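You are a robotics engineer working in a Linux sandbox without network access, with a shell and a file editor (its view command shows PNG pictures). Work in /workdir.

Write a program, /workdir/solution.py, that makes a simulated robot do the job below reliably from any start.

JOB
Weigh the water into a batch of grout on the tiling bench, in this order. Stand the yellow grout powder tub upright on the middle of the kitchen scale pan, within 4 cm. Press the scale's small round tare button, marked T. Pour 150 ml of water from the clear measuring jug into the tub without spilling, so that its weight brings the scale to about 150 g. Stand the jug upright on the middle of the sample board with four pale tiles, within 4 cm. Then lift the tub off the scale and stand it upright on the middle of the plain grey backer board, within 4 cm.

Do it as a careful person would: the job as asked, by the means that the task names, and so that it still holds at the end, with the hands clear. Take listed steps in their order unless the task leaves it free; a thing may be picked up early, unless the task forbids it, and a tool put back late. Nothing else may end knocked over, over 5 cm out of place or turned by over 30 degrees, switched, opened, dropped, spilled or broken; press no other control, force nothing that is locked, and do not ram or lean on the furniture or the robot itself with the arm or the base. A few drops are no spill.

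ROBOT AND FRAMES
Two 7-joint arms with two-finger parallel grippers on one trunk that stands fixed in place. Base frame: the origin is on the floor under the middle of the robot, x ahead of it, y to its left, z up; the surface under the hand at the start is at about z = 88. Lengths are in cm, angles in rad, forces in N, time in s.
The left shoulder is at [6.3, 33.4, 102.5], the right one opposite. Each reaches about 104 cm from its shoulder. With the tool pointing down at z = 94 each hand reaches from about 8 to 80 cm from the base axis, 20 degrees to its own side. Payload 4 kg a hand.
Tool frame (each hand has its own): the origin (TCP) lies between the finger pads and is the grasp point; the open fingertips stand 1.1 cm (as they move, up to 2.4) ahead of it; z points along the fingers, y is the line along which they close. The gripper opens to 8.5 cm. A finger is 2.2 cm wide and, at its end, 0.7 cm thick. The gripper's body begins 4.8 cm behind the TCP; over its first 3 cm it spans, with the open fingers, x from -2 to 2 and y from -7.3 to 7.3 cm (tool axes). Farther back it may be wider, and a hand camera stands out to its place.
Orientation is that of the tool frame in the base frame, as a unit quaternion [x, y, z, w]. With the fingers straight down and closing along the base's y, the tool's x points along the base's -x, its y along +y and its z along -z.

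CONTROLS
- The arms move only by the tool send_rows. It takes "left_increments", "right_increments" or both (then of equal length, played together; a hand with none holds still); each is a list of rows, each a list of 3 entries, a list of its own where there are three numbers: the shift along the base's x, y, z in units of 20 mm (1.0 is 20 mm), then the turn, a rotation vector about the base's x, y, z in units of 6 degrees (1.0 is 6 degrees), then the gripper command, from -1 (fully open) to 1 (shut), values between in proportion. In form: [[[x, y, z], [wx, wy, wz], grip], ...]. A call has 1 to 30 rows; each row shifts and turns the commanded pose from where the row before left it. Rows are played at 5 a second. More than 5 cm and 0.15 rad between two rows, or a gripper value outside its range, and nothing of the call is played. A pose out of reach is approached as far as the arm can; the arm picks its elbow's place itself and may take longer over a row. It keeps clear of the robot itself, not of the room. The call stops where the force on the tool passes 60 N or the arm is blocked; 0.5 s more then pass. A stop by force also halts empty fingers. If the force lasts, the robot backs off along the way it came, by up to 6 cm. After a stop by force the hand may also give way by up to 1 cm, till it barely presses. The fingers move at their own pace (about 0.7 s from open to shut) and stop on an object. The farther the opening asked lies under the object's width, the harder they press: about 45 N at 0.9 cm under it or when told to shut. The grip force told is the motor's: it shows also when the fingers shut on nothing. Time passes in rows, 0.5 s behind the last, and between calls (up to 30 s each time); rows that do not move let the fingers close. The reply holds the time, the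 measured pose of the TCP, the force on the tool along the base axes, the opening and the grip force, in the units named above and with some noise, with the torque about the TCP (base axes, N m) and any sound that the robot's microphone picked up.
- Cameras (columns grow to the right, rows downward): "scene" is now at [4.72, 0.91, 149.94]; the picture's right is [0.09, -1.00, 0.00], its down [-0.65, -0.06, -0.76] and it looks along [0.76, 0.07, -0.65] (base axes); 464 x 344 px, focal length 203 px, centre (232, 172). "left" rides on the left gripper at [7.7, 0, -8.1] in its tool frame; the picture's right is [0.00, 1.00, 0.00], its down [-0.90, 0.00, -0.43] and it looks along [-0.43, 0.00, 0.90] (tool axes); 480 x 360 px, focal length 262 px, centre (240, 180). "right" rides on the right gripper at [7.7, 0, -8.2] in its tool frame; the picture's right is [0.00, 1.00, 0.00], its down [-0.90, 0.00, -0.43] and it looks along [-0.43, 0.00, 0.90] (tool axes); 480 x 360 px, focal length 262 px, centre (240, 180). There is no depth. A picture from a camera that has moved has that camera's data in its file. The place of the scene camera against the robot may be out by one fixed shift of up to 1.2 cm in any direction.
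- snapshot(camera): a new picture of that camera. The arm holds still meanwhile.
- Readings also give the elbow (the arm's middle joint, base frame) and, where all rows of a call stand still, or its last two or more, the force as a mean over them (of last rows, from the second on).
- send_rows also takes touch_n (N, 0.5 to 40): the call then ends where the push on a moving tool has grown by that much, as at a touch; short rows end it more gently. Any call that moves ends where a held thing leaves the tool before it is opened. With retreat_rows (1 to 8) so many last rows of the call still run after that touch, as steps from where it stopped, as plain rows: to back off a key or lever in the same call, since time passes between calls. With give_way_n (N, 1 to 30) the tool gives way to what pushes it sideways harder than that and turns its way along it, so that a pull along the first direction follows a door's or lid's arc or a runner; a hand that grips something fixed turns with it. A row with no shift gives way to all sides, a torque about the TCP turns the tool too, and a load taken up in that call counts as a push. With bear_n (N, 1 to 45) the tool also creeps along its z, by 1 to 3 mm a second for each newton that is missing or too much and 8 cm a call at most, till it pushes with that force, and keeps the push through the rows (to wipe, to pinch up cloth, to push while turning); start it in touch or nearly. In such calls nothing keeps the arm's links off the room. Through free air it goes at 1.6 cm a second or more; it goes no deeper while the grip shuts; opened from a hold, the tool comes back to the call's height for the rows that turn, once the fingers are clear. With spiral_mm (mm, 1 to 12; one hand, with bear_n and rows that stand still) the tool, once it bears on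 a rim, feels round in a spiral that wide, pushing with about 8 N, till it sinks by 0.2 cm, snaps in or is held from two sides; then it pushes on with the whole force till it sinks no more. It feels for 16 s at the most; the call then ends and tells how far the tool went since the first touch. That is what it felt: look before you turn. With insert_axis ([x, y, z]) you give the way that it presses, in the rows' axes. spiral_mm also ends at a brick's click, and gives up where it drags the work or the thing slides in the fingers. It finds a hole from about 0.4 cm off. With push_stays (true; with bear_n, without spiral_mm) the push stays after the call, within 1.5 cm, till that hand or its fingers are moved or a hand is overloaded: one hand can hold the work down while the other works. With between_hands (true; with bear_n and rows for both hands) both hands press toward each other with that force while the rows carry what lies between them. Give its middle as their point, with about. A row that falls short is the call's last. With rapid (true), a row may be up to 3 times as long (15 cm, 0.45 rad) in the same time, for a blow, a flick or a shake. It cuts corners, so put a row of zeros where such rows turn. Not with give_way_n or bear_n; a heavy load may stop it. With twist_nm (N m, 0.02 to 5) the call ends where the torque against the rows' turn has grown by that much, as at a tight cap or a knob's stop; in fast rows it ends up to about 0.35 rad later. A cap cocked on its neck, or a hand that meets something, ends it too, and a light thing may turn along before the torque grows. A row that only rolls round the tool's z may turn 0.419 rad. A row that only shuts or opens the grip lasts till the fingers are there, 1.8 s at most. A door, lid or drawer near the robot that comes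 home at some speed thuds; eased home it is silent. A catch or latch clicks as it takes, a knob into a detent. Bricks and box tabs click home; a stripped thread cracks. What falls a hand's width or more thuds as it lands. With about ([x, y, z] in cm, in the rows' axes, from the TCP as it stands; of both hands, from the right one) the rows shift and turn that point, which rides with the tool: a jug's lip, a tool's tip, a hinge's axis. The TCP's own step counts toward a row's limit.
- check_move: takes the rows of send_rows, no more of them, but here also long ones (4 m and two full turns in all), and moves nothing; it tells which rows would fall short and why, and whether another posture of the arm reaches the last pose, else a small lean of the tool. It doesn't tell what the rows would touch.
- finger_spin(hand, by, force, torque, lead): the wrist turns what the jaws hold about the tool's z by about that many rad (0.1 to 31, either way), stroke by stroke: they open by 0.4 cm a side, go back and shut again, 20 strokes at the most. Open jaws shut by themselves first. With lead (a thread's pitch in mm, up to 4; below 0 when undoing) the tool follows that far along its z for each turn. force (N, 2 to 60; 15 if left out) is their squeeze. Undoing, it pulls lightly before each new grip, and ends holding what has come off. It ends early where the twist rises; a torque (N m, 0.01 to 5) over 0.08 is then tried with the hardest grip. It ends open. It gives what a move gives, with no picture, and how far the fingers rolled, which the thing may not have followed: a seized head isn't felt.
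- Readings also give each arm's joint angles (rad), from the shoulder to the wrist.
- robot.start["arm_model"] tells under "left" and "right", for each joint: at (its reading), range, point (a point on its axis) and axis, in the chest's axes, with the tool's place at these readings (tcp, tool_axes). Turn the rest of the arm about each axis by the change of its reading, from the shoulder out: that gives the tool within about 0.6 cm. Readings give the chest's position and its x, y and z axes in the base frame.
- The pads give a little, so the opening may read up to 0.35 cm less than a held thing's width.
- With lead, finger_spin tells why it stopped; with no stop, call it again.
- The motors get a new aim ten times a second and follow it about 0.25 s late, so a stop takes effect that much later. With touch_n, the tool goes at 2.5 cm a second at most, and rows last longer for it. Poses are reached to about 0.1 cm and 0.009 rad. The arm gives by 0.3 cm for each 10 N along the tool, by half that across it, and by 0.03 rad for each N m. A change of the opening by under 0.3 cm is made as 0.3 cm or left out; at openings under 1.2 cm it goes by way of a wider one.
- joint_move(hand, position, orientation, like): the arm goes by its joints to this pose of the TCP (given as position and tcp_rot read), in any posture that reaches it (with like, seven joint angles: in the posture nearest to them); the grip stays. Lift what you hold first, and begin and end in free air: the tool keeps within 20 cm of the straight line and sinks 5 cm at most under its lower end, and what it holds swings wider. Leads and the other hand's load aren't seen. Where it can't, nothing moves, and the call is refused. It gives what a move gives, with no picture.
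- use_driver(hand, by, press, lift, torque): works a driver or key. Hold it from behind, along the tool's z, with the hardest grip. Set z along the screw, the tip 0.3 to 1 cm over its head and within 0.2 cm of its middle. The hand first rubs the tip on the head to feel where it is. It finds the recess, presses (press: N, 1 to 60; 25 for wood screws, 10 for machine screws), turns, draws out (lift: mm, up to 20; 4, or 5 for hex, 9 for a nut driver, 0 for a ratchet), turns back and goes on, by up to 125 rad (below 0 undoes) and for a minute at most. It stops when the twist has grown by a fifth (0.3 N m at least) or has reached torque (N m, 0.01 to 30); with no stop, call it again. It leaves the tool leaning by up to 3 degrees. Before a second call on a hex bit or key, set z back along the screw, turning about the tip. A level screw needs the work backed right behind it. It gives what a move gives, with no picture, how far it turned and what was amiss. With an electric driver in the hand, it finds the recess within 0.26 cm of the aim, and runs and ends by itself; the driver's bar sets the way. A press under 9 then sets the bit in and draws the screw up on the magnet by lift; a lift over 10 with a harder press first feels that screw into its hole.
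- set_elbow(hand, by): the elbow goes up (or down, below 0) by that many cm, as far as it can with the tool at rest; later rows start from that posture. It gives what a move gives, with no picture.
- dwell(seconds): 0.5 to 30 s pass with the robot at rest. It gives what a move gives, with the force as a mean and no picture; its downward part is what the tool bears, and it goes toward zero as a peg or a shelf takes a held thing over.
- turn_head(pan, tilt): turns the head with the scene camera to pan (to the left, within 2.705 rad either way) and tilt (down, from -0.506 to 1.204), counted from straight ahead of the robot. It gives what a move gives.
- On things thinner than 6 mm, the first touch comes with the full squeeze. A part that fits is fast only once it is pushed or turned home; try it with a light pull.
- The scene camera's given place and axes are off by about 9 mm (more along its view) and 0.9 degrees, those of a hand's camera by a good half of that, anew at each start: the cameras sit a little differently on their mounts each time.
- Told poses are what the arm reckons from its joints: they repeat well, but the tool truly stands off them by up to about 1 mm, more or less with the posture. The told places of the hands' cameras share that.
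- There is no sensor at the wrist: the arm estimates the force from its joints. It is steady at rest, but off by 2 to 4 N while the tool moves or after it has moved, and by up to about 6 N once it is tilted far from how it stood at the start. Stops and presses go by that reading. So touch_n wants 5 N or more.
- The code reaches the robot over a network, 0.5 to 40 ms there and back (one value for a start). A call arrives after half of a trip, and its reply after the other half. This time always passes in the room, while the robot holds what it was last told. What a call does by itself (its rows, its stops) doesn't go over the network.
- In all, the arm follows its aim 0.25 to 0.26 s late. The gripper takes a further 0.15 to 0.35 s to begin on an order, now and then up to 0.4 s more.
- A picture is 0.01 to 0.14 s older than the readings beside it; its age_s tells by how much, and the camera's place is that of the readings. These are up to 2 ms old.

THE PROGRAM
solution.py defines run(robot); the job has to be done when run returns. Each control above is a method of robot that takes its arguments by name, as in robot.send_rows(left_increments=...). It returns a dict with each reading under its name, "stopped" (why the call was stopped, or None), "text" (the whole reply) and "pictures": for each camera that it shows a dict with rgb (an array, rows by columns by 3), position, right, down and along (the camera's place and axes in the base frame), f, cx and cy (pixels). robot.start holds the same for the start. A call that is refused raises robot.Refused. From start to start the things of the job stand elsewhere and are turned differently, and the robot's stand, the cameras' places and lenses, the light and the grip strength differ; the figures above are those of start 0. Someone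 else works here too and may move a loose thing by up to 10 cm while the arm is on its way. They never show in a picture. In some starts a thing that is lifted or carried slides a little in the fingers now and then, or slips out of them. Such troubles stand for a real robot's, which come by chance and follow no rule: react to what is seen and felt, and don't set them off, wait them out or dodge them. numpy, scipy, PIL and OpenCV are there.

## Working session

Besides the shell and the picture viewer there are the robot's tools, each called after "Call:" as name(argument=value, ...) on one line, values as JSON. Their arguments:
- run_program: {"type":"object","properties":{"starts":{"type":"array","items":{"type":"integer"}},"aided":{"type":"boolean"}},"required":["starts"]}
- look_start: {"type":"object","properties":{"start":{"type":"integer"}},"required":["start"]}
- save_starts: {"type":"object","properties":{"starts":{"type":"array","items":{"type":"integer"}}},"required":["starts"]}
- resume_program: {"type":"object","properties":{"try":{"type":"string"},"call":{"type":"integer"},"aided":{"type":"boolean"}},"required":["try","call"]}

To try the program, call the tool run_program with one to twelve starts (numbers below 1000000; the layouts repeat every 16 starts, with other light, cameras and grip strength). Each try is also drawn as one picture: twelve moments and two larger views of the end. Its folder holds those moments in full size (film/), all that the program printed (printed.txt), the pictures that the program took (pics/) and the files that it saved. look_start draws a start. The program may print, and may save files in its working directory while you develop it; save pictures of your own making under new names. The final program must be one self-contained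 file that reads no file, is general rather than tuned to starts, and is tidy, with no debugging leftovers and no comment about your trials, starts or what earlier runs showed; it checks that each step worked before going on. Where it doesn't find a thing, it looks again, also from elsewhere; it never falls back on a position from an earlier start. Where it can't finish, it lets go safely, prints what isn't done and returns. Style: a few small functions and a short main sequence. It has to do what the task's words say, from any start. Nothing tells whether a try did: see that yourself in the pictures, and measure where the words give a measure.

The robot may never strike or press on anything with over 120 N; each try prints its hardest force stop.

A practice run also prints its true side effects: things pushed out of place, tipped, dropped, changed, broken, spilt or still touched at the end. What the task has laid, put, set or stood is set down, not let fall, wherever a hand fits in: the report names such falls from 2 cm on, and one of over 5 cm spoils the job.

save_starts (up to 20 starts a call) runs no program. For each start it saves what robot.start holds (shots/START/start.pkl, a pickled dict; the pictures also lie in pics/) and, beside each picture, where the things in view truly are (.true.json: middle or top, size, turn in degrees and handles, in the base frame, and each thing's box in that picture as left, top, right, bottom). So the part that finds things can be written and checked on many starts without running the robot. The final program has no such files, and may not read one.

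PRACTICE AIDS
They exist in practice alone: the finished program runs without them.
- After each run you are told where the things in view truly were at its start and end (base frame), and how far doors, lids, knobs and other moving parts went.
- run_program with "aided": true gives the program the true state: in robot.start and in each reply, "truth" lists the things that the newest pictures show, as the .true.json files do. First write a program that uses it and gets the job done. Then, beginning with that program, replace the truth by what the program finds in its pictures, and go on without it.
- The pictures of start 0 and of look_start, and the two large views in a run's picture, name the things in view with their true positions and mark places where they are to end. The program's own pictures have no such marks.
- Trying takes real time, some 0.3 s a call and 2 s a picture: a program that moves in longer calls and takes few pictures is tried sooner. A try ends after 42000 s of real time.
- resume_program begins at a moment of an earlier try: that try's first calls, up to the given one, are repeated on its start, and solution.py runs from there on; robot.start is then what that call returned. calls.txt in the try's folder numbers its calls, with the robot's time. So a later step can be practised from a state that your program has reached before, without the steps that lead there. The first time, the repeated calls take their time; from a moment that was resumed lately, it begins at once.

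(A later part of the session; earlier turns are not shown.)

Call:
run_program(starts=[1013,1017,1018,1019,1020,1021,1022,1023,1024,1025,1026,1027], aided=false)

```text
start 1013: the program ran to its end; ended at 399 s after 287 calls; force stops 0; side effects: none; picture: runs/016_start1013/film.png
truly, at the start (base frame, cm): grout powder tub middle [69.0, -4.5, 94.0], turned -102.0 degrees; kitchen scale pan top [47.4, -37.5, 89.8], turned -90.0 degrees; kitchen scale tare button middle [37.0, -43.0, 89.9], slid to -0.0 (shut 0.0, open 0.2); measuring jug middle [49.2, -10.5, 95.2], turned -47.0 degrees; tiled sample board middle [37.8, 22.1, 89.0], turned 78.0 degrees; backer board middle [71.4, -39.9, 88.6], turned -79.0 degrees; grout sponge middle [42.0, 55.0, 90.5]; kitchen scale middle [45.6, -37.5, 88.9], turned -90.0 degrees
truly, at the end (base frame, cm): grout powder tub middle [71.3, -39.8, 95.2], turned -136.0 degrees; kitchen scale pan top [47.4, -37.5, 89.8], turned -90.0 degrees; kitchen scale tare button middle [37.0, -43.0, 89.9], slid to -0.0 (shut 0.0, open 0.2); measuring jug middle [38.8, 22.9, 97.2], turned 34.0 degrees; tiled sample board middle [37.8, 22.1, 89.0], turned 78.0 degrees; backer board middle [71.4, -39.9, 88.6], turned -80.0 degrees; tile snapper carriage middle [49.6, -58.0, 100.6], slid to 0.0 (shut 0.0, open 34.5); scoring wheel middle [49.6, -58.0, 94.4], slid to -0.0 (shut 0.0, open 0.6); tile snapper lever middle [56.1, -77.3, 103.5], turned to -0.0 degrees (shut 0.0, open 32.0); grout sponge middle [42.0, 55.0, 90.5]; corner fixing block middle [76.1, -59.9, 129.5], turned -91.0 degrees; corner fixing block middle [76.1, -59.8, 122.2], turned -90.0 degrees; lever connector middle [76.7, -52.1, 129.0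], turned 1.0 degrees; lever connector middle [76.7, -71.5, 129.0], turned 0.0 degrees; lever connector middle [76.7, -71.5, 121.7], turned -2.0 degrees; kitchen scale middle [45.6, -37.5, 88.9], turned -90.0 degrees
truly, parts that move: kitchen scale tare button slides from 0 (shut) to 2 (open) mm: -0 at the start, -0 to 1.4 on the way, -0 at the end; tile snapper carriage slides from 0 (shut) to 345 (open) mm: 0 at the start, 0 to 0 on the way, 0 at the end; scoring wheel slides from 0 (shut) to 6 (open) mm: -0 at the start, -0 to -0 on the way, -0 at the end; tile snapper lever turns from 0 (shut) to 32 (open) degrees: -0 at the start, -0 to -0 on the way, -0 at the end; bottom left bits cabinet drawer slides from 0 (shut) to 125 (open) mm: 0 at the start, 0 to 0 on the way, 0 at the end; third left bits cabinet drawer slides from 0 (shut) to 125 (open) mm: 0 at the start, 0 to 0 on the way, 0 at the end; second left bits cabinet drawer slides from 0 (shut) to 125 (open) mm: 0 at the start, 0 to 0 on the way, 0 at the end; bottom second bits cabinet drawer slides from 0 (shut) to 125 (open) mm: 0 at the start, 0 to 0 on the way, 0 at the end
The scale shows 156 g.

start 1017: the program ran to its end; ended at 390 s after 283 calls; force stops 0; side effects: none; picture: runs/016_start1017/film.png
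truly, at the start (base frame, cm): grout powder tub middle [78.7, -11.0, 94.0], turned -109.0 degrees; kitchen scale pan top [47.4, -33.6, 89.8], turned -90.0 degrees; kitchen scale tare button middle [37.0, -39.1, 89.9], slid to -0.0 (shut 0.0, open 0.2); measuring jug middle [46.3, -12.7, 95.2], turned 111.0 degrees; tiled sample board middle [43.8, 21.5, 89.0], turned -99.0 degrees; backer board middle [74.0, -40.6, 88.6], turned 90.0 degrees; kitchen scale middle [45.6, -33.6, 88.9], turned -90.0 degrees; tile snapper carriage middle [49.6, -53.0, 100.6], slid to 0.0 (shut 0.0, open 34.5)
truly, at the end (base frame, cm): grout powder tub middle [74.8, -40.5, 95.2], turned -112.0 degrees; kitchen scale pan top [47.4, -33.6, 89.8], turned -90.0 degrees; kitchen scale tare button middle [37.0, -39.1, 89.9], slid to -0.0 (shut 0.0, open 0.2); measuring jug middle [44.7, 22.0, 97.2], turned 33.0 degrees; tiled sample board middle [43.8, 21.5, 89.0], turned -99.0 degrees; backer board middle [74.0, -40.6, 88.6], turned 90.0 degrees; tile snapper carriage middle [49.6, -53.0, 100.6], slid to 0.0 (shut 0.0, open 34.5); tile snapper lever middle [56.1, -72.3, 103.5], turned to -0.0 degrees (shut 0.0, open 32.0); scoring wheel middle [49.6, -53.0, 94.4], slid to -0.0 (shut 0.0, open 0.6); grout sponge middle [42.0, 60.0, 90.5]; corner fixing block middle [76.1, -54.9, 129.5], turned -91.0 degrees; corner fixing block middle [76.1, -54.8, 122.2], turned -90.0 degrees; lever connector middle [76.7, -62.6, 121.7], turned -2.0 degrees; lever connector middle [76.7, -47.1, 129.0], turned 1.0 degrees; marked tile middle [33.1, -77.0, 88.4], turned 90.0 degrees; lever connector middle [76.7, -47.1, 121.7], turned 2.0 degrees
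truly, parts that move: kitchen scale tare button slides from 0 (shut) to 2 (open) mm: -0 at the start, -0 to 1.5 on the way, -0 at the end; tile snapper carriage slides from 0 (shut) to 345 (open) mm: 0 at the start, 0 to 0 on the way, 0 at the end; tile snapper lever turns from 0 (shut) to 32 (open) degrees: -0 at the start, -0 to -0 on the way, -0 at the end; scoring wheel slides from 0 (shut) to 6 (open) mm: -0 at the start, -0 to -0 on the way, -0 at the end; bottom left bits cabinet drawer slides from 0 (shut) to 125 (open) mm: 0 at the start, 0 to 0 on the way, 0 at the end; third left bits cabinet drawer slides from 0 (shut) to 125 (open) mm: 0 at the start, 0 to 0 on the way, 0 at the end; bottom second bits cabinet drawer slides from 0 (shut) to 125 (open) mm: 0 at the start, 0 to 0 on the way, 0 at the end
The scale shows 151 g.

start 1018: the simulator could not run this start; take another

start 1019: the program ran to its end; ended at 432 s after 301 calls; force stops 0; side effects: none; picture: runs/016_start1019/film.png
truly, at the start (base frame, cm): grout powder tub middle [77.0, -3.5, 94.0], turned -86.0 degrees; kitchen scale pan top [47.4, -38.7, 89.8], turned -90.0 degrees; kitchen scale tare button middle [37.0, -44.2, 89.9], slid to -0.0 (shut 0.0, open 0.2); measuring jug middle [52.4, -16.9, 95.2], turned 144.0 degrees; tiled sample board middle [40.1, 17.6, 89.0], turned -62.0 degrees; backer board middle [71.8, -52.6, 88.6], turned 101.0 degrees; grout sponge middle [42.0, 55.0, 90.5]; kitchen scale middle [45.6, -38.7, 88.9], turned -90.0 degrees; tile snapper carriage middle [49.6, -58.0, 100.6], slid to 0.0 (shut 0.0, open 34.5); scoring wheel middle [49.6, -58.0, 94.4], slid to -0.0 (shut 0.0, open 0.6); corner fixing block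 middle [76.1, -40.5, 122.2], turned -90.0 degrees
truly, at the end (base frame, cm): grout powder tub middle [71.6, -52.6, 95.2], turned -129.0 degrees; kitchen scale pan top [47.4, -38.7, 89.8], turned -90.0 degrees; kitchen scale tare button middle [37.0, -44.2, 89.9], slid to -0.0 (shut 0.0, open 0.2); measuring jug middle [39.8, 18.4, 97.2], turned -178.0 degrees; tiled sample board middle [40.1, 17.6, 89.0], turned -62.0 degrees; backer board middle [71.8, -52.6, 88.6], turned 101.0 degrees; tile snapper carriage middle [49.6, -58.0, 100.6], slid to 0.0 (shut 0.0, open 34.5); scoring wheel middle [49.6, -58.0, 94.4], slid to -0.0 (shut 0.0, open 0.6); tile snapper lever middle [56.1, -77.3, 103.5], turned to -0.0 degrees (shut 0.0, open 32.0); grout sponge middle [42.0, 55.0, 90.5]; corner fixing block middle [76.1, -59.9, 129.5], turned -91.0 degrees; corner fixing block middle [76.1, -59.8, 122.2], turned -90.0 degrees; lever connector middle [76.7, -52.1, 129.0], turned 1.0 degrees; lever connector middle [76.7, -52.1, 121.7], turned 2.0 degrees; kitchen scale middle [45.6, -38.7, 88.9], turned -90.0 degrees; lever connector middle [76.7, -71.5, 129.0], turned 0.0 degrees
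truly, parts that move: kitchen scale tare button slides from 0 (shut) to 2 (open) mm: -0 at the start, -0 to 1.2 on the way, -0 at the end; tile snapper carriage slides from 0 (shut) to 345 (open) mm: 0 at the start, 0 to 0 on the way, 0 at the end; scoring wheel slides from 0 (shut) to 6 (open) mm: -0 at the start, -0 to -0 on the way, -0 at the end; tile snapper lever turns from 0 (shut) to 32 (open) degrees: -0 at the start, -0 to -0 on the way, -0 at the end; bottom left bits cabinet drawer slides from 0 (shut) to 125 (open) mm: 0 at the start, 0 to 0 on the way, 0 at the end; third left bits cabinet drawer slides from 0 (shut) to 125 (open) mm: 0 at the start, 0 to 0 on the way, 0 at the end; bottom second bits cabinet drawer slides from 0 (shut) to 125 (open) mm: 0 at the start, 0 to 0 on the way, 0 at the end; bottom third bits cabinet drawer slides from 0 (shut) to 125 (open) mm: 0 at the start, 0 to 0 on the way, 0 at the end
The scale shows 155 g.

start 1020: the program ran to its end; ended at 390 s after 274 calls; force stops 0; side effects: none; picture: runs/016_start1020/film.png
truly, at the start (base frame, cm): grout powder tub middle [82.2, 14.3, 94.0], turned 10.0 degrees; kitchen scale pan top [47.4, -12.6, 89.8], turned -90.0 degrees; kitchen scale tare button middle [37.0, -18.1, 89.9], slid to -0.0 (shut 0.0, open 0.2); measuring jug middle [43.2, 9.0, 95.2], turned -147.0 degrees; tiled sample board middle [41.6, 37.4, 89.0], turned 90.0 degrees; backer board middle [76.8, -19.0, 88.6], turned -99.0 degrees; kitchen scale middle [45.6, -12.6, 88.9], turned -90.0 degrees; tile snapper carriage middle [49.6, -48.0, 100.6], slid to 0.0 (shut 0.0, open 34.5)
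truly, at the end (base frame, cm): grout powder tub middle [76.8, -19.2, 95.2], turned 6.0 degrees; kitchen scale pan top [47.4, -12.6, 89.8], turned -90.0 degrees; kitchen scale tare button middle [37.0, -18.1, 89.9], slid to -0.0 (shut 0.0, open 0.2); measuring jug middle [42.3, 38.0, 97.2], turned 57.0 degrees; tiled sample board middle [41.6, 37.4, 89.0], turned 90.0 degrees; backer board middle [76.8, -19.0, 88.6], turned -99.0 degrees; tile snapper carriage middle [49.6, -48.0, 100.6], slid to 0.0 (shut 0.0, open 34.5); tile snapper lever middle [56.1, -67.3, 103.5], turned to -0.0 degrees (shut 0.0, open 32.0); scoring wheel middle [49.6, -48.0, 94.4], slid to -0.0 (shut 0.0, open 0.6); grout sponge middle [42.0, 65.0, 90.5]; marked tile middle [33.1, -72.0, 88.4], turned 90.0 degrees; lever connector middle [76.7, -57.6, 129.0], turned -1.0 degrees; lever connector middle [76.7, -57.6, 121.7], turned -2.0 degrees; lever connector middle [76.7, -61.5, 121.7], turned -2.0 degrees; corner fixing block middle [76.1, -49.9, 129.5], turned -91.0 degrees; corner fixing block middle [76.1, -49.8, 122.2], turned -90.0 degrees
truly, parts that move: kitchen scale tare button slides from 0 (shut) to 2 (open) mm: -0 at the start, -0 to 1.1 on the way, -0 at the end; tile snapper carriage slides from 0 (shut) to 345 (open) mm: 0 at the start, 0 to 0 on the way, 0 at the end; scoring wheel slides from 0 (shut) to 6 (open) mm: -0 at the start, -0 to -0 on the way, -0 at the end; tile snapper lever turns from 0 (shut) to 32 (open) degrees: -0 at the start, -0 to -0 on the way, -0 at the end; bottom left bits cabinet drawer slides from 0 (shut) to 125 (open) mm: 0 at the start, 0 to 0 on the way, 0 at the end; third left bits cabinet drawer slides from 0 (shut) to 125 (open) mm: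 0 at the start, 0 to 0 on the way, 0 at the end; bottom second bits cabinet drawer slides from 0 (shut) to 125 (open) mm: 0 at the start, 0 to 0 on the way, 0 at the end
The scale shows 156 g.

start 1021: the program ran to its end; ended at 393 s after 278 calls; force stops 0; side effects: none; picture: runs/016_start1021/film.png
truly, at the start (base frame, cm): grout powder tub middle [69.3, 1.4, 94.0], turned 81.0 degrees; kitchen scale pan top [42.4, -27.8, 89.8], turned -90.0 degrees; kitchen scale tare button middle [32.0, -33.3, 89.9], slid to -0.0 (shut 0.0, open 0.2); measuring jug middle [43.5, 0.5, 95.2], turned -83.0 degrees; tiled sample board middle [39.5, 28.4, 89.0], turned -93.0 degrees; backer board middle [67.3, -34.0, 88.6], turned -77.0 degrees; grout sponge middle [37.0, 60.0, 90.5]; kitchen scale middle [40.6, -27.8, 88.9], turned -90.0 degrees; tile snapper carriage middle [44.6, -53.0, 100.6], slid to 0.0 (shut 0.0, open 34.5); notched trowel middle [64.6, 38.2, 91.0], turned 105.0 degrees
truly, at the end (base frame, cm): grout powder tub middle [67.4, -33.8, 95.2], turned 67.0 degrees; kitchen scale pan top [42.4, -27.8, 89.8], turned -90.0 degrees; kitchen scale tare button middle [32.0, -33.3, 89.9], slid to -0.0 (shut 0.0, open 0.2); measuring jug middle [40.5, 29.3, 97.2], turned 38.0 degrees; tiled sample board middle [39.5, 28.4, 89.0], turned -93.0 degrees; backer board middle [67.3, -34.0, 88.6], turned -77.0 degrees; tile snapper carriage middle [44.6, -53.0, 100.6], slid to 0.0 (shut 0.0, open 34.5); tile snapper lever middle [51.1, -72.3, 103.5], turned to -0.0 degrees (shut 0.0, open 32.0); scoring wheel middle [44.6, -53.0, 94.4], slid to -0.0 (shut 0.0, open 0.6); corner fixing block middle [71.1, -54.9, 129.5], turned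 -91.0 degrees; corner fixing block middle [71.1, -54.8, 122.2], turned -90.0 degrees; grout sponge middle [37.0, 60.0, 90.5]; lever connector middle [71.7, -66.5, 129.0], turned 0.0 degrees; lever connector middle [71.7, -66.5, 121.7], turned -2.0 degrees; lever connector middle [71.7, -47.1, 129.0], turned 1.0 degrees; lever connector middle [71.7, -47.1, 121.7], turned 2.0 degrees
truly, parts that move: kitchen scale tare button slides from 0 (shut) to 2 (open) mm: -0 at the start, -0 to 1.7 on the way, -0 at the end; tile snapper carriage slides from 0 (shut) to 345 (open) mm: 0 at the start, 0 to 0 on the way, 0 at the end; tile snapper lever turns from 0 (shut) to 32 (open) degrees: -0 at the start, -0 to -0 on the way, -0 at the end; scoring wheel slides from 0 (shut) to 6 (open) mm: -0 at the start, -0 to -0 on the way, -0 at the end; bottom third bits cabinet drawer slides from 0 (shut) to 125 (open) mm: 0 at the start, 0 to 0 on the way, 0 at the end; bottom left bits cabinet drawer slides from 0 (shut) to 125 (open) mm: 0 at the start, 0 to 0 on the way, 0 at the end; third left bits cabinet drawer slides from 0 (shut) to 125 (open) mm: 0 at the start, 0 to 0 on the way, 0 at the end; second third bits cabinet drawer slides from 0 (shut) to 125 (open) mm: 0 at the start, 0 to 0 on the way, 0 at the end
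The scale shows 160 g.

start 1022: the program ran to its end; ended at 364 s after 248 calls; force stops 0; side effects: none; picture: runs/016_start1022/film.png
truly, at the start (base frame, cm): grout powder tub middle [69.3, -2.0, 94.0], turned 156.0 degrees; kitchen scale pan top [42.4, -23.2, 89.8], turned -90.0 degrees; kitchen scale tare button middle [32.0, -28.7, 89.9], slid to -0.0 (shut 0.0, open 0.2); measuring jug middle [39.9, -0.7, 95.2], turned -7.0 degrees; tiled sample board middle [35.3, 23.3, 89.0], turned -168.0 degrees; backer board middle [71.9, -31.3, 88.6], turned 83.0 degrees; grout sponge middle [37.0, 55.0, 90.5]; kitchen scale middle [40.6, -23.2, 88.9], turned -90.0 degrees; notched trowel middle [64.6, 42.8, 91.0], turned 105.0 degrees; adhesive tub middle [64.6, 65.0, 93.3], turned -90.0 degrees
truly, at the end (base frame, cm): grout powder tub middle [71.8, -30.9, 95.2], turned 141.0 degrees; kitchen scale pan top [42.4, -23.2, 89.8], turned -90.0 degrees; kitchen scale tare button middle [32.0, -28.7, 89.9], slid to -0.0 (shut 0.0, open 0.2); measuring jug middle [36.4, 24.4, 97.2], turned 30.0 degrees; tiled sample board middle [35.3, 23.3, 89.0], turned -168.0 degrees; backer board middle [71.9, -31.3, 88.6], turned 83.0 degrees; tile snapper carriage middle [44.6, -58.0, 100.6], slid to 0.0 (shut 0.0, open 34.5); scoring wheel middle [44.6, -58.0, 94.4], slid to -0.0 (shut 0.0, open 0.6); tile snapper lever middle [51.1, -77.3, 103.5], turned to -0.0 degrees (shut 0.0, open 32.0); corner fixing block middle [71.1, -59.9, 129.5], turned -91.0 degrees; corner fixing block middle [71.1, -59.8, 122.2], turned -90.0 degrees; grout sponge middle [37.0, 55.0, 90.5]; lever connector middle [71.7, -52.1, 129.0], turned 1.0 degrees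; lever connector middle [71.7, -52.1, 121.7], turned 2.0 degrees; lever connector middle [71.7, -48.2, 129.0], turned 2.0 degrees; lever connector middle [71.7, -71.5, 121.7], turned -2.0 degrees
truly, parts that move: kitchen scale tare button slides from 0 (shut) to 2 (open) mm: -0 at the start, -0 to 1.7 on the way, -0 at the end; tile snapper carriage slides from 0 (shut) to 345 (open) mm: 0 at the start, 0 to 0 on the way, 0 at the end; scoring wheel slides from 0 (shut) to 6 (open) mm: -0 at the start, -0 to -0 on the way, -0 at the end; tile snapper lever turns from 0 (shut) to 32 (open) degrees: -0 at the start, -0 to -0 on the way, -0 at the end; bottom third bits cabinet drawer slides from 0 (shut) to 125 (open) mm: 0 at the start, 0 to 0 on the way, 0 at the end; bottom right bits cabinet drawer slides from 0 (shut) to 125 (open) mm: 0 at the start, 0 to 0 on the way, 0 at the end; bottom left bits cabinet drawer slides from 0 (shut) to 125 (open) mm: 0 at the start, 0 to 0 on the way, 0 at the end; third left bits cabinet drawer slides from 0 (shut) to 125 (open) mm: 0 at the start, 0 to 0 on the way, 0 at the end
The scale shows 152 g.

start 1023: the program ran to its end; ended at 374 s after 262 calls; force stops 0; side effects: none; picture: runs/016_start1023/film.png
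truly, at the start (base frame, cm): grout powder tub middle [55.1, 12.3, 94.0], turned 94.0 degrees; kitchen scale pan top [47.4, -10.0, 89.8], turned -90.0 degrees; kitchen scale tare button middle [37.0, -15.5, 89.9], slid to -0.0 (shut 0.0, open 0.2); measuring jug middle [39.6, 12.0, 95.2], turned -90.0 degrees; tiled sample board middle [39.6, 43.1, 89.0], turned 174.0 degrees; backer board middle [74.1, -18.1, 88.6], turned -104.0 degrees; kitchen scale middle [45.6, -10.0, 88.9], turned -90.0 degrees; tile snapper carriage middle [49.6, -48.0, 100.6], slid to 0.0 (shut 0.0, open 34.5)
truly, at the end (base frame, cm): grout powder tub middle [74.6, -18.3, 95.2], turned 60.0 degrees; kitchen scale pan top [47.4, -10.0, 89.8], turned -90.0 degrees; kitchen scale tare button middle [37.0, -15.5, 89.9], slid to -0.0 (shut 0.0, open 0.2); measuring jug middle [39.6, 44.3, 97.2], turned 57.0 degrees; tiled sample board middle [39.6, 43.1, 89.0], turned 174.0 degrees; backer board middle [74.1, -18.1, 88.6], turned -103.0 degrees; tile snapper carriage middle [49.6, -48.0, 100.6], slid to 0.0 (shut 0.0, open 34.5); tile snapper lever middle [56.1, -67.3, 103.5], turned to -0.0 degrees (shut 0.0, open 32.0); scoring wheel middle [49.6, -48.0, 94.4], slid to -0.0 (shut 0.0, open 0.6); grout sponge middle [42.0, 65.0, 90.5]; marked tile middle [33.1, -72.0, 88.4], turned 90.0 degrees; lever connector middle [76.7, -61.5, 129.0], turned 0.0 degrees; lever connector middle [76.7, -61.5, 121.7], turned -2.0 degrees; corner fixing block middle [76.1, -49.9, 129.5], turned -91.0 degrees; corner fixing block middle [76.1, -49.8, 122.2], turned -90.0 degrees; lever connector middle [76.7, -42.1, 129.0], turned 1.0 degrees
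truly, parts that move: kitchen scale tare button slides from 0 (shut) to 2 (open) mm: -0 at the start, -0 to 1.7 on the way, -0 at the end; tile snapper carriage slides from 0 (shut) to 345 (open) mm: 0 at the start, 0 to 0 on the way, 0 at the end; tile snapper lever turns from 0 (shut) to 32 (open) degrees: -0 at the start, -0 to -0 on the way, -0 at the end; scoring wheel slides from 0 (shut) to 6 (open) mm: -0 at the start, -0 to -0 on the way, -0 at the end; bottom left bits cabinet drawer slides from 0 (shut) to 125 (open) mm: 0 at the start, 0 to 0 on the way, 0 at the end; third left bits cabinet drawer slides from 0 (shut) to 125 (open) mm: 0 at the start, 0 to 0 on the way, 0 at the end; second left bits cabinet drawer slides from 0 (shut) to 125 (open) mm: 0 at the start, 0 to 0 on the way, 0 at the end; bottom second bits cabinet drawer slides from 0 (shut) to 125 (open) mm: 0 at the start, 0 to 0 on the way, 0 at the end
The scale shows 153 g.

start 1024: the program ran to its end; ended at 340 s after 260 calls; force stops 0; side effects: none; picture: runs/016_start1024/film.png
truly, at the start (base frame, cm): grout powder tub middle [75.0, -4.6, 94.0], turned 49.0 degrees; kitchen scale pan top [57.4, -23.0, 89.8], turned -90.0 degrees; kitchen scale tare button middle [47.0, -28.5, 89.9], slid to -0.0 (shut 0.0, open 0.2); measuring jug middle [47.5, -1.4, 95.2], turned 166.0 degrees; tiled sample board middle [54.7, 28.9, 89.0], turned -7.0 degrees; backer board middle [84.0, -30.0, 88.6], turned 90.0 degrees; kitchen scale middle [55.6, -23.0, 88.9], turned -90.0 degrees; tile snapper carriage middle [54.6, -53.0, 100.6], slid to 0.0 (shut 0.0, open 34.5)
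truly, at the end (base frame, cm): grout powder tub middle [83.8, -29.5, 95.2], turned 6.0 degrees; kitchen scale pan top [57.4, -23.0, 89.8], turned -90.0 degrees; kitchen scale tare button middle [47.0, -28.5, 89.9], slid to -0.0 (shut 0.0, open 0.2); measuring jug middle [53.5, 28.5, 97.2], turned -159.0 degrees; tiled sample board middle [54.7, 28.9, 89.0], turned -7.0 degrees; backer board middle [84.0, -30.0, 88.6], turned 90.0 degrees; tile snapper carriage middle [54.6, -53.0, 100.6], slid to 0.0 (shut 0.0, open 34.5); tile snapper lever middle [61.1, -72.2, 103.5], turned to -0.0 degrees (shut 0.0, open 32.0); scoring wheel middle [54.6, -53.0, 94.4], slid to -0.0 (shut 0.0, open 0.6); grout sponge middle [47.0, 60.0, 90.5]; marked tile middle [38.1, -77.0, 88.4], turned 90.0 degrees
truly, parts that move: kitchen scale tare button slides from 0 (shut) to 2 (open) mm: -0 at the start, -0 to 2 on the way, -0 at the end; tile snapper carriage slides from 0 (shut) to 345 (open) mm: 0 at the start, 0 to 0 on the way, 0 at the end; tile snapper lever turns from 0 (shut) to 32 (open) degrees: -0 at the start, -0 to -0 on the way, -0 at the end; scoring wheel slides from 0 (shut) to 6 (open) mm: -0 at the start, -0 to -0 on the way, -0 at the end; bottom left bits cabinet drawer slides from 0 (shut) to 125 (open) mm: 0 at the start, 0 to 0 on the way, 0 at the end; third left bits cabinet drawer slides from 0 (shut) to 125 (open) mm: 0 at the start, 0 to 0 on the way, 0 at the end; bottom second bits cabinet drawer slides from 0 (shut) to 125 (open) mm: 0 at the start, 0 to 0 on the way, 0 at the end; third second bits cabinet drawer slides from 0 (shut) to 125 (open) mm: 0 at the start, 0 to 0 on the way, 0 at the end
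The scale shows 156 g.

start 1025: the program ran to its end; ended at 412 s after 292 calls; force stops 0; side effects: none; picture: runs/016_start1025/film.png
truly, at the start (base frame, cm): grout powder tub middle [73.4, 7.8, 94.0], turned 94.0 degrees; kitchen scale pan top [47.4, -29.2, 89.8], turned -90.0 degrees; kitchen scale tare button middle [37.0, -34.7, 89.9], slid to -0.0 (shut 0.0, open 0.2); measuring jug middle [41.6, -7.5, 95.2], turned -37.0 degrees; tiled sample board middle [48.1, 26.4, 89.0], turned -84.0 degrees; backer board middle [75.0, -30.8, 88.6], turned 73.0 degrees; grout sponge middle [42.0, 60.0, 90.5]; kitchen scale middle [45.6, -29.2, 88.9], turned -90.0 degrees; tile snapper carriage middle [49.6, -53.0, 100.6], slid to 0.0 (shut 0.0, open 34.5)
truly, at the end (base frame, cm): grout powder tub middle [74.6, -30.3, 95.2], turned 43.0 degrees; kitchen scale pan top [47.4, -29.2, 89.8], turned -90.0 degrees; kitchen scale tare button middle [37.0, -34.7, 89.9], slid to -0.0 (shut 0.0, open 0.2); measuring jug middle [49.4, 27.0, 97.2], turned 51.0 degrees; tiled sample board middle [48.1, 26.4, 89.0], turned -84.0 degrees; backer board middle [75.0, -30.8, 88.6], turned 73.0 degrees; tile snapper carriage middle [49.6, -53.0, 100.6], slid to 0.0 (shut 0.0, open 34.5); tile snapper lever middle [56.1, -72.2, 103.5], turned to -0.0 degrees (shut 0.0, open 32.0); scoring wheel middle [49.6, -53.0, 94.4], slid to -0.0 (shut 0.0, open 0.6); grout sponge middle [42.0, 60.0, 90.5]; corner fixing block middle [76.1, -54.8, 129.5], turned -91.0 degrees; corner fixing block middle [76.1, -54.8, 122.2], turned -90.0 degrees; lever connector middle [76.7, -62.6, 121.7], turned -2.0 degrees; lever connector middle [76.7, -47.0, 129.0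], turned 1.0 degrees; marked tile middle [33.1, -77.0, 88.4], turned 90.0 degrees; lever connector middle [76.7, -47.0, 121.7], turned 2.0 degrees
truly, parts that move: kitchen scale tare button slides from 0 (shut) to 2 (open) mm: -0 at the start, -0 to 1.6 on the way, -0 at the end; tile snapper carriage slides from 0 (shut) to 345 (open) mm: 0 at the start, 0 to 0 on the way, 0 at the end; scoring wheel slides from 0 (shut) to 6 (open) mm: -0 at the start, -0 to -0 on the way, -0 at the end; tile snapper lever turns from 0 (shut) to 32 (open) degrees: -0 at the start, -0 to -0 on the way, -0 at the end; bottom left bits cabinet drawer slides from 0 (shut) to 125 (open) mm: 0 at the start, 0 to 0 on the way, 0 at the end; third left bits cabinet drawer slides from 0 (shut) to 125 (open) mm: 0 at the start, 0 to 0 on the way, 0 at the end; bottom second bits cabinet drawer slides from 0 (shut) to 125 (open) mm: 0 at the start, 0 to 0 on the way, 0 at the end; third second bits cabinet drawer slides from 0 (shut) to 125 (open) mm: 0 at the start, 0 to 0 on the way, 0 at the end
The scale shows 152 g.

start 1026: the program ran to its end; ended at 394 s after 283 calls; force stops 0; side effects: none; picture: runs/016_start1026/film.png
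truly, at the start (base frame, cm): grout powder tub middle [71.0, -16.7, 94.0], turned 155.0 degrees; kitchen scale pan top [42.4, -39.8, 89.8], turned -90.0 degrees; kitchen scale tare button middle [32.0, -45.3, 89.9], slid to -0.0 (shut 0.0, open 0.2); measuring jug middle [40.1, -19.3, 95.2], turned 40.0 degrees; tiled sample board middle [34.4, 31.9, 89.0], turned 5.0 degrees; backer board middle [70.8, -55.1, 88.6], turned -101.0 degrees; kitchen scale middle [40.6, -39.8, 88.9], turned -90.0 degrees; tile snapper carriage middle [44.6, -58.0, 100.6], slid to 0.0 (shut 0.0, open 34.5); scoring wheel middle [44.6, -58.0, 94.4], slid to -0.0 (shut 0.0, open 0.6); corner fixing block middle [71.1, -40.4, 122.2], turned -90.0 degrees; corner fixing block middle [71.1, -40.4, 129.5], turned -87.0 degrees; corner fixing block middle [71.1, -40.4, 136.8], turned -93.0 degrees; corner fixing block middle [74.6, -40.4, 122.2], turned -89.0 degrees; lever connector middle [71.7, -48.2, 129.0], turned 2.0 degrees; corner fixing block middle [74.6, -40.4, 129.5], turned -89.0 degrees; lever connector middle [71.7, -52.0, 121.7], turned 2.0 degrees
truly, at the end (base frame, cm): grout powder tub middle [70.3, -55.1, 95.2], turned 149.0 degrees; kitchen scale pan top [42.4, -39.8, 89.8], turned -90.0 degrees; measuring jug middle [35.7, 32.4, 97.2], turned 36.0 degrees; tiled sample board middle [34.4, 31.9, 89.0], turned 5.0 degrees; backer board middle [70.8, -55.1, 88.6], turned -101.0 degrees; tile snapper carriage middle [44.6, -58.0, 100.6], slid to 0.0 (shut 0.0, open 34.5); tile snapper lever middle [51.1, -77.2, 103.5], turned to -0.0 degrees (shut 0.0, open 32.0); corner fixing block middle [71.1, -59.8, 129.5], turned -91.0 degrees; corner fixing block middle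 [71.1, -59.8, 122.2], turned -90.0 degrees; grout sponge middle [37.0, 55.0, 90.5]; lever connector middle [71.7, -52.0, 129.0], turned 1.0 degrees; lever connector middle [71.7, -52.0, 121.7], turned 2.0 degrees; lever connector middle [71.7, -48.2, 129.0], turned 2.0 degrees; lever connector middle [71.7, -71.4, 129.0], turned 0.0 degrees; lever connector middle [71.7, -71.4, 121.7], turned -2.0 degrees; corner fixing block middle [71.1, -40.4, 129.5], turned -87.0 degrees
truly, parts that move: kitchen scale tare button slides from 0 (shut) to 2 (open) mm: -0 at the start, -0 to 1.3 on the way, -0 at the end; tile snapper carriage slides from 0 (shut) to 345 (open) mm: 0 at the start, 0 to 0 on the way, 0 at the end; scoring wheel slides from 0 (shut) to 6 (open) mm: -0 at the start, -0 to -0 on the way, -0 at the end; tile snapper lever turns from 0 (shut) to 32 (open) degrees: -0 at the start, -0 to -0 on the way, -0 at the end; bottom left bits cabinet drawer slides from 0 (shut) to 125 (open) mm: 0 at the start, 0 to 0 on the way, 0 at the end; bottom second bits cabinet drawer slides from 0 (shut) to 125 (open) mm: 0 at the start, 0 to 0 on the way, 0 at the end; third left bits cabinet drawer slides from 0 (shut) to 125 (open) mm: 0 at the start, 0 to 0 on the way, 0 at the end; bottom third bits cabinet drawer slides from 0 (shut) to 125 (open) mm: 0 at the start, 0 to 0 on the way, 0 at the end
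The scale shows 149 g.

start 1027: the program ran to its end; ended at 341 s after 249 calls; force stops 0; side effects: none; picture: runs/016_start1027/film.png
truly, at the start (base frame, cm): grout powder tub middle [80.3, 3.2, 94.0], turned 90.0 degrees; kitchen scale pan top [47.4, -32.2, 89.8], turned -90.0 degrees; kitchen scale tare button middle [37.0, -37.7, 89.9], slid to -0.0 (shut 0.0, open 0.2); measuring jug middle [37.4, -14.1, 95.2], turned -176.0 degrees; tiled sample board middle [46.2, 16.8, 89.0], turned 81.0 degrees; backer board middle [74.0, -39.2, 88.6], turned 90.0 degrees; grout sponge middle [42.0, 60.0, 90.5]; kitchen scale middle [45.6, -32.2, 88.9], turned -90.0 degrees; tile snapper carriage middle [49.6, -53.0, 100.6], slid to 0.0 (shut 0.0, open 34.5); scoring wheel middle [49.6, -53.0, 94.4], slid to -0.0 (shut 0.0, open 0.6); adhesive tub middle [69.6, 70.0, 93.3], turned -90.0 degrees; corner fixing block middle [76.1, -35.4, 122.2], turned -90.0 degrees; corner fixing block middle [76.1, -35.4, 129.5], turned -87.0 degrees; notched trowel middle [69.6, 33.8, 91.0], turned 105.0 degrees; lever connector middle [76.7, -43.2, 121.7], turned 3.0 degrees; corner fixing block middle [76.1, -35.4, 136.8], turned -93.0 degrees
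truly, at the end (base frame, cm): grout powder tub middle [73.4, -38.8, 95.2], turned 60.0 degrees; kitchen scale pan top [47.4, -32.2, 89.8], turned -90.0 degrees; kitchen scale tare button middle [37.0, -37.7, 89.9], slid to -0.0 (shut 0.0, open 0.2); measuring jug middle [45.4, 16.5, 97.2], turned 177.0 degrees; tiled sample board middle [46.2, 16.8, 89.0], turned 81.0 degrees; backer board middle [74.0, -39.2, 88.6], turned 90.0 degrees; tile snapper carriage middle [49.6, -53.0, 100.6], slid to 0.0 (shut 0.0, open 34.5); tile snapper lever middle [56.1, -72.2, 103.5], turned to -0.0 degrees (shut 0.0, open 32.0); scoring wheel middle [49.6, -53.0, 94.4], slid to -0.0 (shut 0.0, open 0.6); grout sponge middle [42.0, 60.0, 90.5]; corner fixing block middle [76.1, -54.8, 129.5], turned -91.0 degrees; corner fixing block middle [76.1, -54.8, 122.2], turned -90.0 degrees; lever connector middle [76.7, -62.6, 129.0], turned -1.0 degrees; lever connector middle [76.7, -62.6, 121.7], turned -2.0 degrees; lever connector middle [76.7, -66.4, 121.7], turned -2.0 degrees; lever connector middle [76.7, -47.0, 129.0], turned 1.0 degrees
truly, parts that move: kitchen scale tare button slides from 0 (shut) to 2 (open) mm: -0 at the start, -0 to 1.7 on the way, -0 at the end; tile snapper carriage slides from 0 (shut) to 345 (open) mm: 0 at the start, 0 to 0 on the way, 0 at the end; scoring wheel slides from 0 (shut) to 6 (open) mm: -0 at the start, -0 to -0 on the way, -0 at the end; tile snapper lever turns from 0 (shut) to 32 (open) degrees: -0 at the start, -0 to -0 on the way, -0 at the end; bottom left bits cabinet drawer slides from 0 (shut) to 125 (open) mm: 0 at the start, 0 to 0 on the way, 0 at the end; third left bits cabinet drawer slides from 0 (shut) to 125 (open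) mm: 0 at the start, 0 to 0 on the way, 0 at the end; bottom second bits cabinet drawer slides from 0 (shut) to 125 (open) mm: 0 at the start, 0 to 0 on the way, 0 at the end
The scale shows 155 g.
```

```bash
cd /workdir && md5sum solution.py final_v1.py; ls -d runs/016_*; ls -la runs/016_start1018 2>/dev/null; ls runs/016_start1018/pics 2>/dev/null | tail -3; tail -3 runs/016_start1018/calls.txt 2>/dev/null; ls runs/016_start1021 runs/016_start1021/film; cat runs/016_start1021/pics/$(ls runs/016_start1021/pics | grep json | sed -n 60p) | head -c 600; echo; grep -n dwell runs/016_start*/calls.txt
```

```text
22427be747561df3287d9f663037db33  solution.py
22427be747561df3287d9f663037db33  final_v1.py
runs/016_start1013
runs/016_start1017
runs/016_start1018
runs/016_start1019
runs/016_start1020
runs/016_start1021
runs/016_start1022
runs/016_start1023
runs/016_start1024
runs/016_start1025
runs/016_start1026
runs/016_start1027
total 104
drwxr-xr-x  4 agent agent  4096 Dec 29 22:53 .
drwxr-xr-x 85 agent agent  4096 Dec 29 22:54 ..
drwxr-xr-x  2 agent agent 20480 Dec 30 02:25 .link
drwxr-xr-x  2 agent agent 12288 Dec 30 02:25 pics
-rw-r--r--  1 agent agent    23 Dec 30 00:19 printed.txt
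-rw-r--r--  1 agent agent 60256 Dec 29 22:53 solution.py
281_scene.png
282_scene.json
282_scene.png
runs/016_start1021:
calls.txt
film
film.png
pics
printed.txt
solution.py

runs/016_start1021/film:
00_0s.png
01_62s.png
02_104s.png
03_129s.png
04_177s.png
05_237s.png
06_277s.png
07_310s.png
08_317s.png
09_344s.png
10_376s.png
11_393s.png
{"position": [61.85, -2.98, 113.61], "right": [-0.9833, -0.1736, 0.055], "down": [-0.1755, 0.8227, -0.5406], "along": [0.0485, -0.5412, -0.8394], "f": 262.2, "cx": 240.0, "cy": 180.0, "age_s": 0.051}
runs/016_start1013/calls.txt:218:218 313.4 s dwell
runs/016_start1017/calls.txt:208:208 297.4 s dwell
runs/016_start1019/calls.txt:182:182 238.7 s dwell
runs/016_start1020/calls.txt:205:205 292.7 s dwell
runs/016_start1021/calls.txt:209:209 304.8 s dwell
runs/016_start1022/calls.txt:179:179 268.0 s dwell
runs/016_start1023/calls.txt:193:193 279.7 s dwell
runs/016_start1024/calls.txt:185:185 247.3 s dwell
runs/016_start1025/calls.txt:220:220 322.7 s dwell
runs/016_start1026/calls.txt:205:205 295.7 s dwell
runs/016_start1027/calls.txt:180:180 247.8 s dwell
```

View /workdir/runs/016_start1021/film.png

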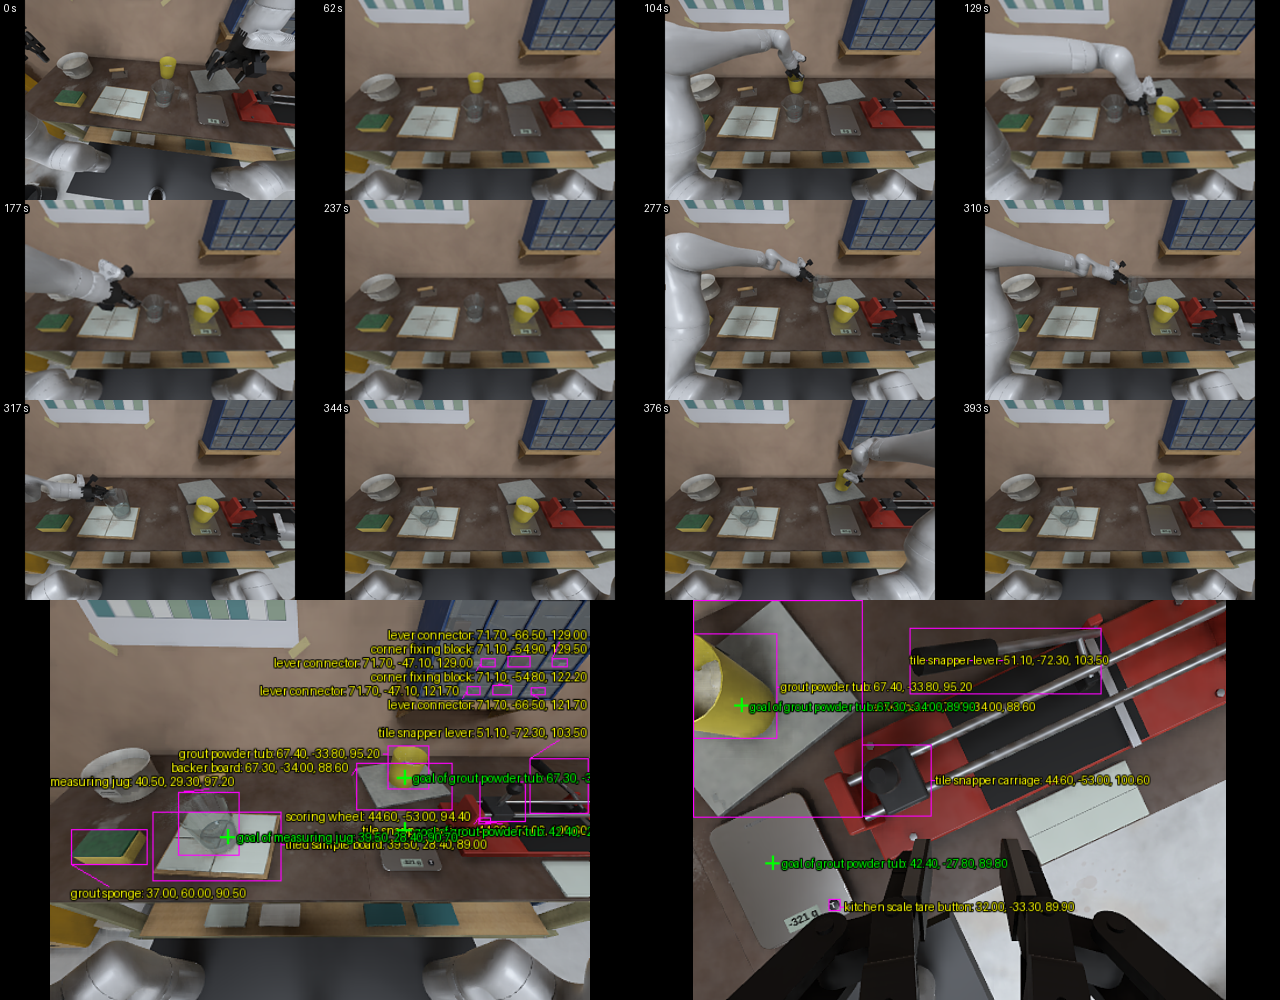

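```bash
cd /workdir && cat runs/016_start1018/printed.txt; ls -l --time-style=+%H:%M runs/016_start1018/pics/*.png | awk '{print $6,$7}' | sed 's/runs.*pics.//' | tail -32 | tr '\n' ' '; echo; for s in 1013 1019 1024; do ls -l --time-style=+%d/%H:%M runs/016_start$s/film.png | awk '{print $6,$7}'; done; cat > dev/c1.py <<'E'
import cv2,glob,numpy as np,json,sys
fs=sorted(glob.glob('runs/016_start1018/pics/*.png'))[-24:][1::2]; ims=[]
for f in fs:
    im=cv2.resize(cv2.imread(f),(400,300)); cv2.putText(im,f.split('/')[-1],(3,14),0,0.5,(0,255,255)); ims.append(im)
cv2.imwrite('dev/m.png',np.vstack([np.hstack(ims[i:i+4]) for i in(0,4,8)]))
ims=[]
for run in sorted(glob.glob('runs/016_*')):
    try: n=[int(l.split()[0]) for l in open(run+'/calls.txt') if 'dwell' in l][-1]
    except FileNotFoundError: continue
    f=next(f for f in sorted(glob.glob(run+'/pics/*_right.png')) if int(f.split('/')[-1][:3])>n)
    im=cv2.imread(f); cv2.putText(im,run[-4:]+' '+open(run+'/printed.txt').read().strip()[-7:],(3,16),0,0.6,(0,255,255),2); ims.append(im)
ims.append(ims[0]*0)
cv2.imwrite('dev/m2.png',np.vstack([np.hstack(ims[i:i+4]) for i in(0,4,8)]))
E
python dev/c1.py
```

```text
The scale shows 155 g.
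00:00 217_right.png 00:00 219_right.png 00:00 221_right.png 00:00 223_right.png 00:00 225_right.png 00:00 227_right.png 00:00 229_right.png 00:00 231_right.png 00:00 233_right.png 00:00 235_right.png 00:00 237_right.png 00:00 240_right.png 00:00 244_left.png 00:00 245_scene.png 00:00 247_left.png 00:00 248_scene.png 00:00 250_left.png 00:00 251_scene.png 00:00 253_left.png 00:00 254_scene.png 00:00 256_left.png 00:00 257_scene.png 00:00 259_left.png 00:00 260_scene.png 00:00 262_left.png 00:00 263_scene.png 00:00 265_left.png 00:00 266_scene.png 00:00 267_left.png 00:00 273_left.png 00:00 281_scene.png 00:00 282_scene.png 
01/00:00 runs/016_start1013/film.png
01/00:00 runs/016_start1019/film.png
01/00:00 runs/016_start1024/film.png
```

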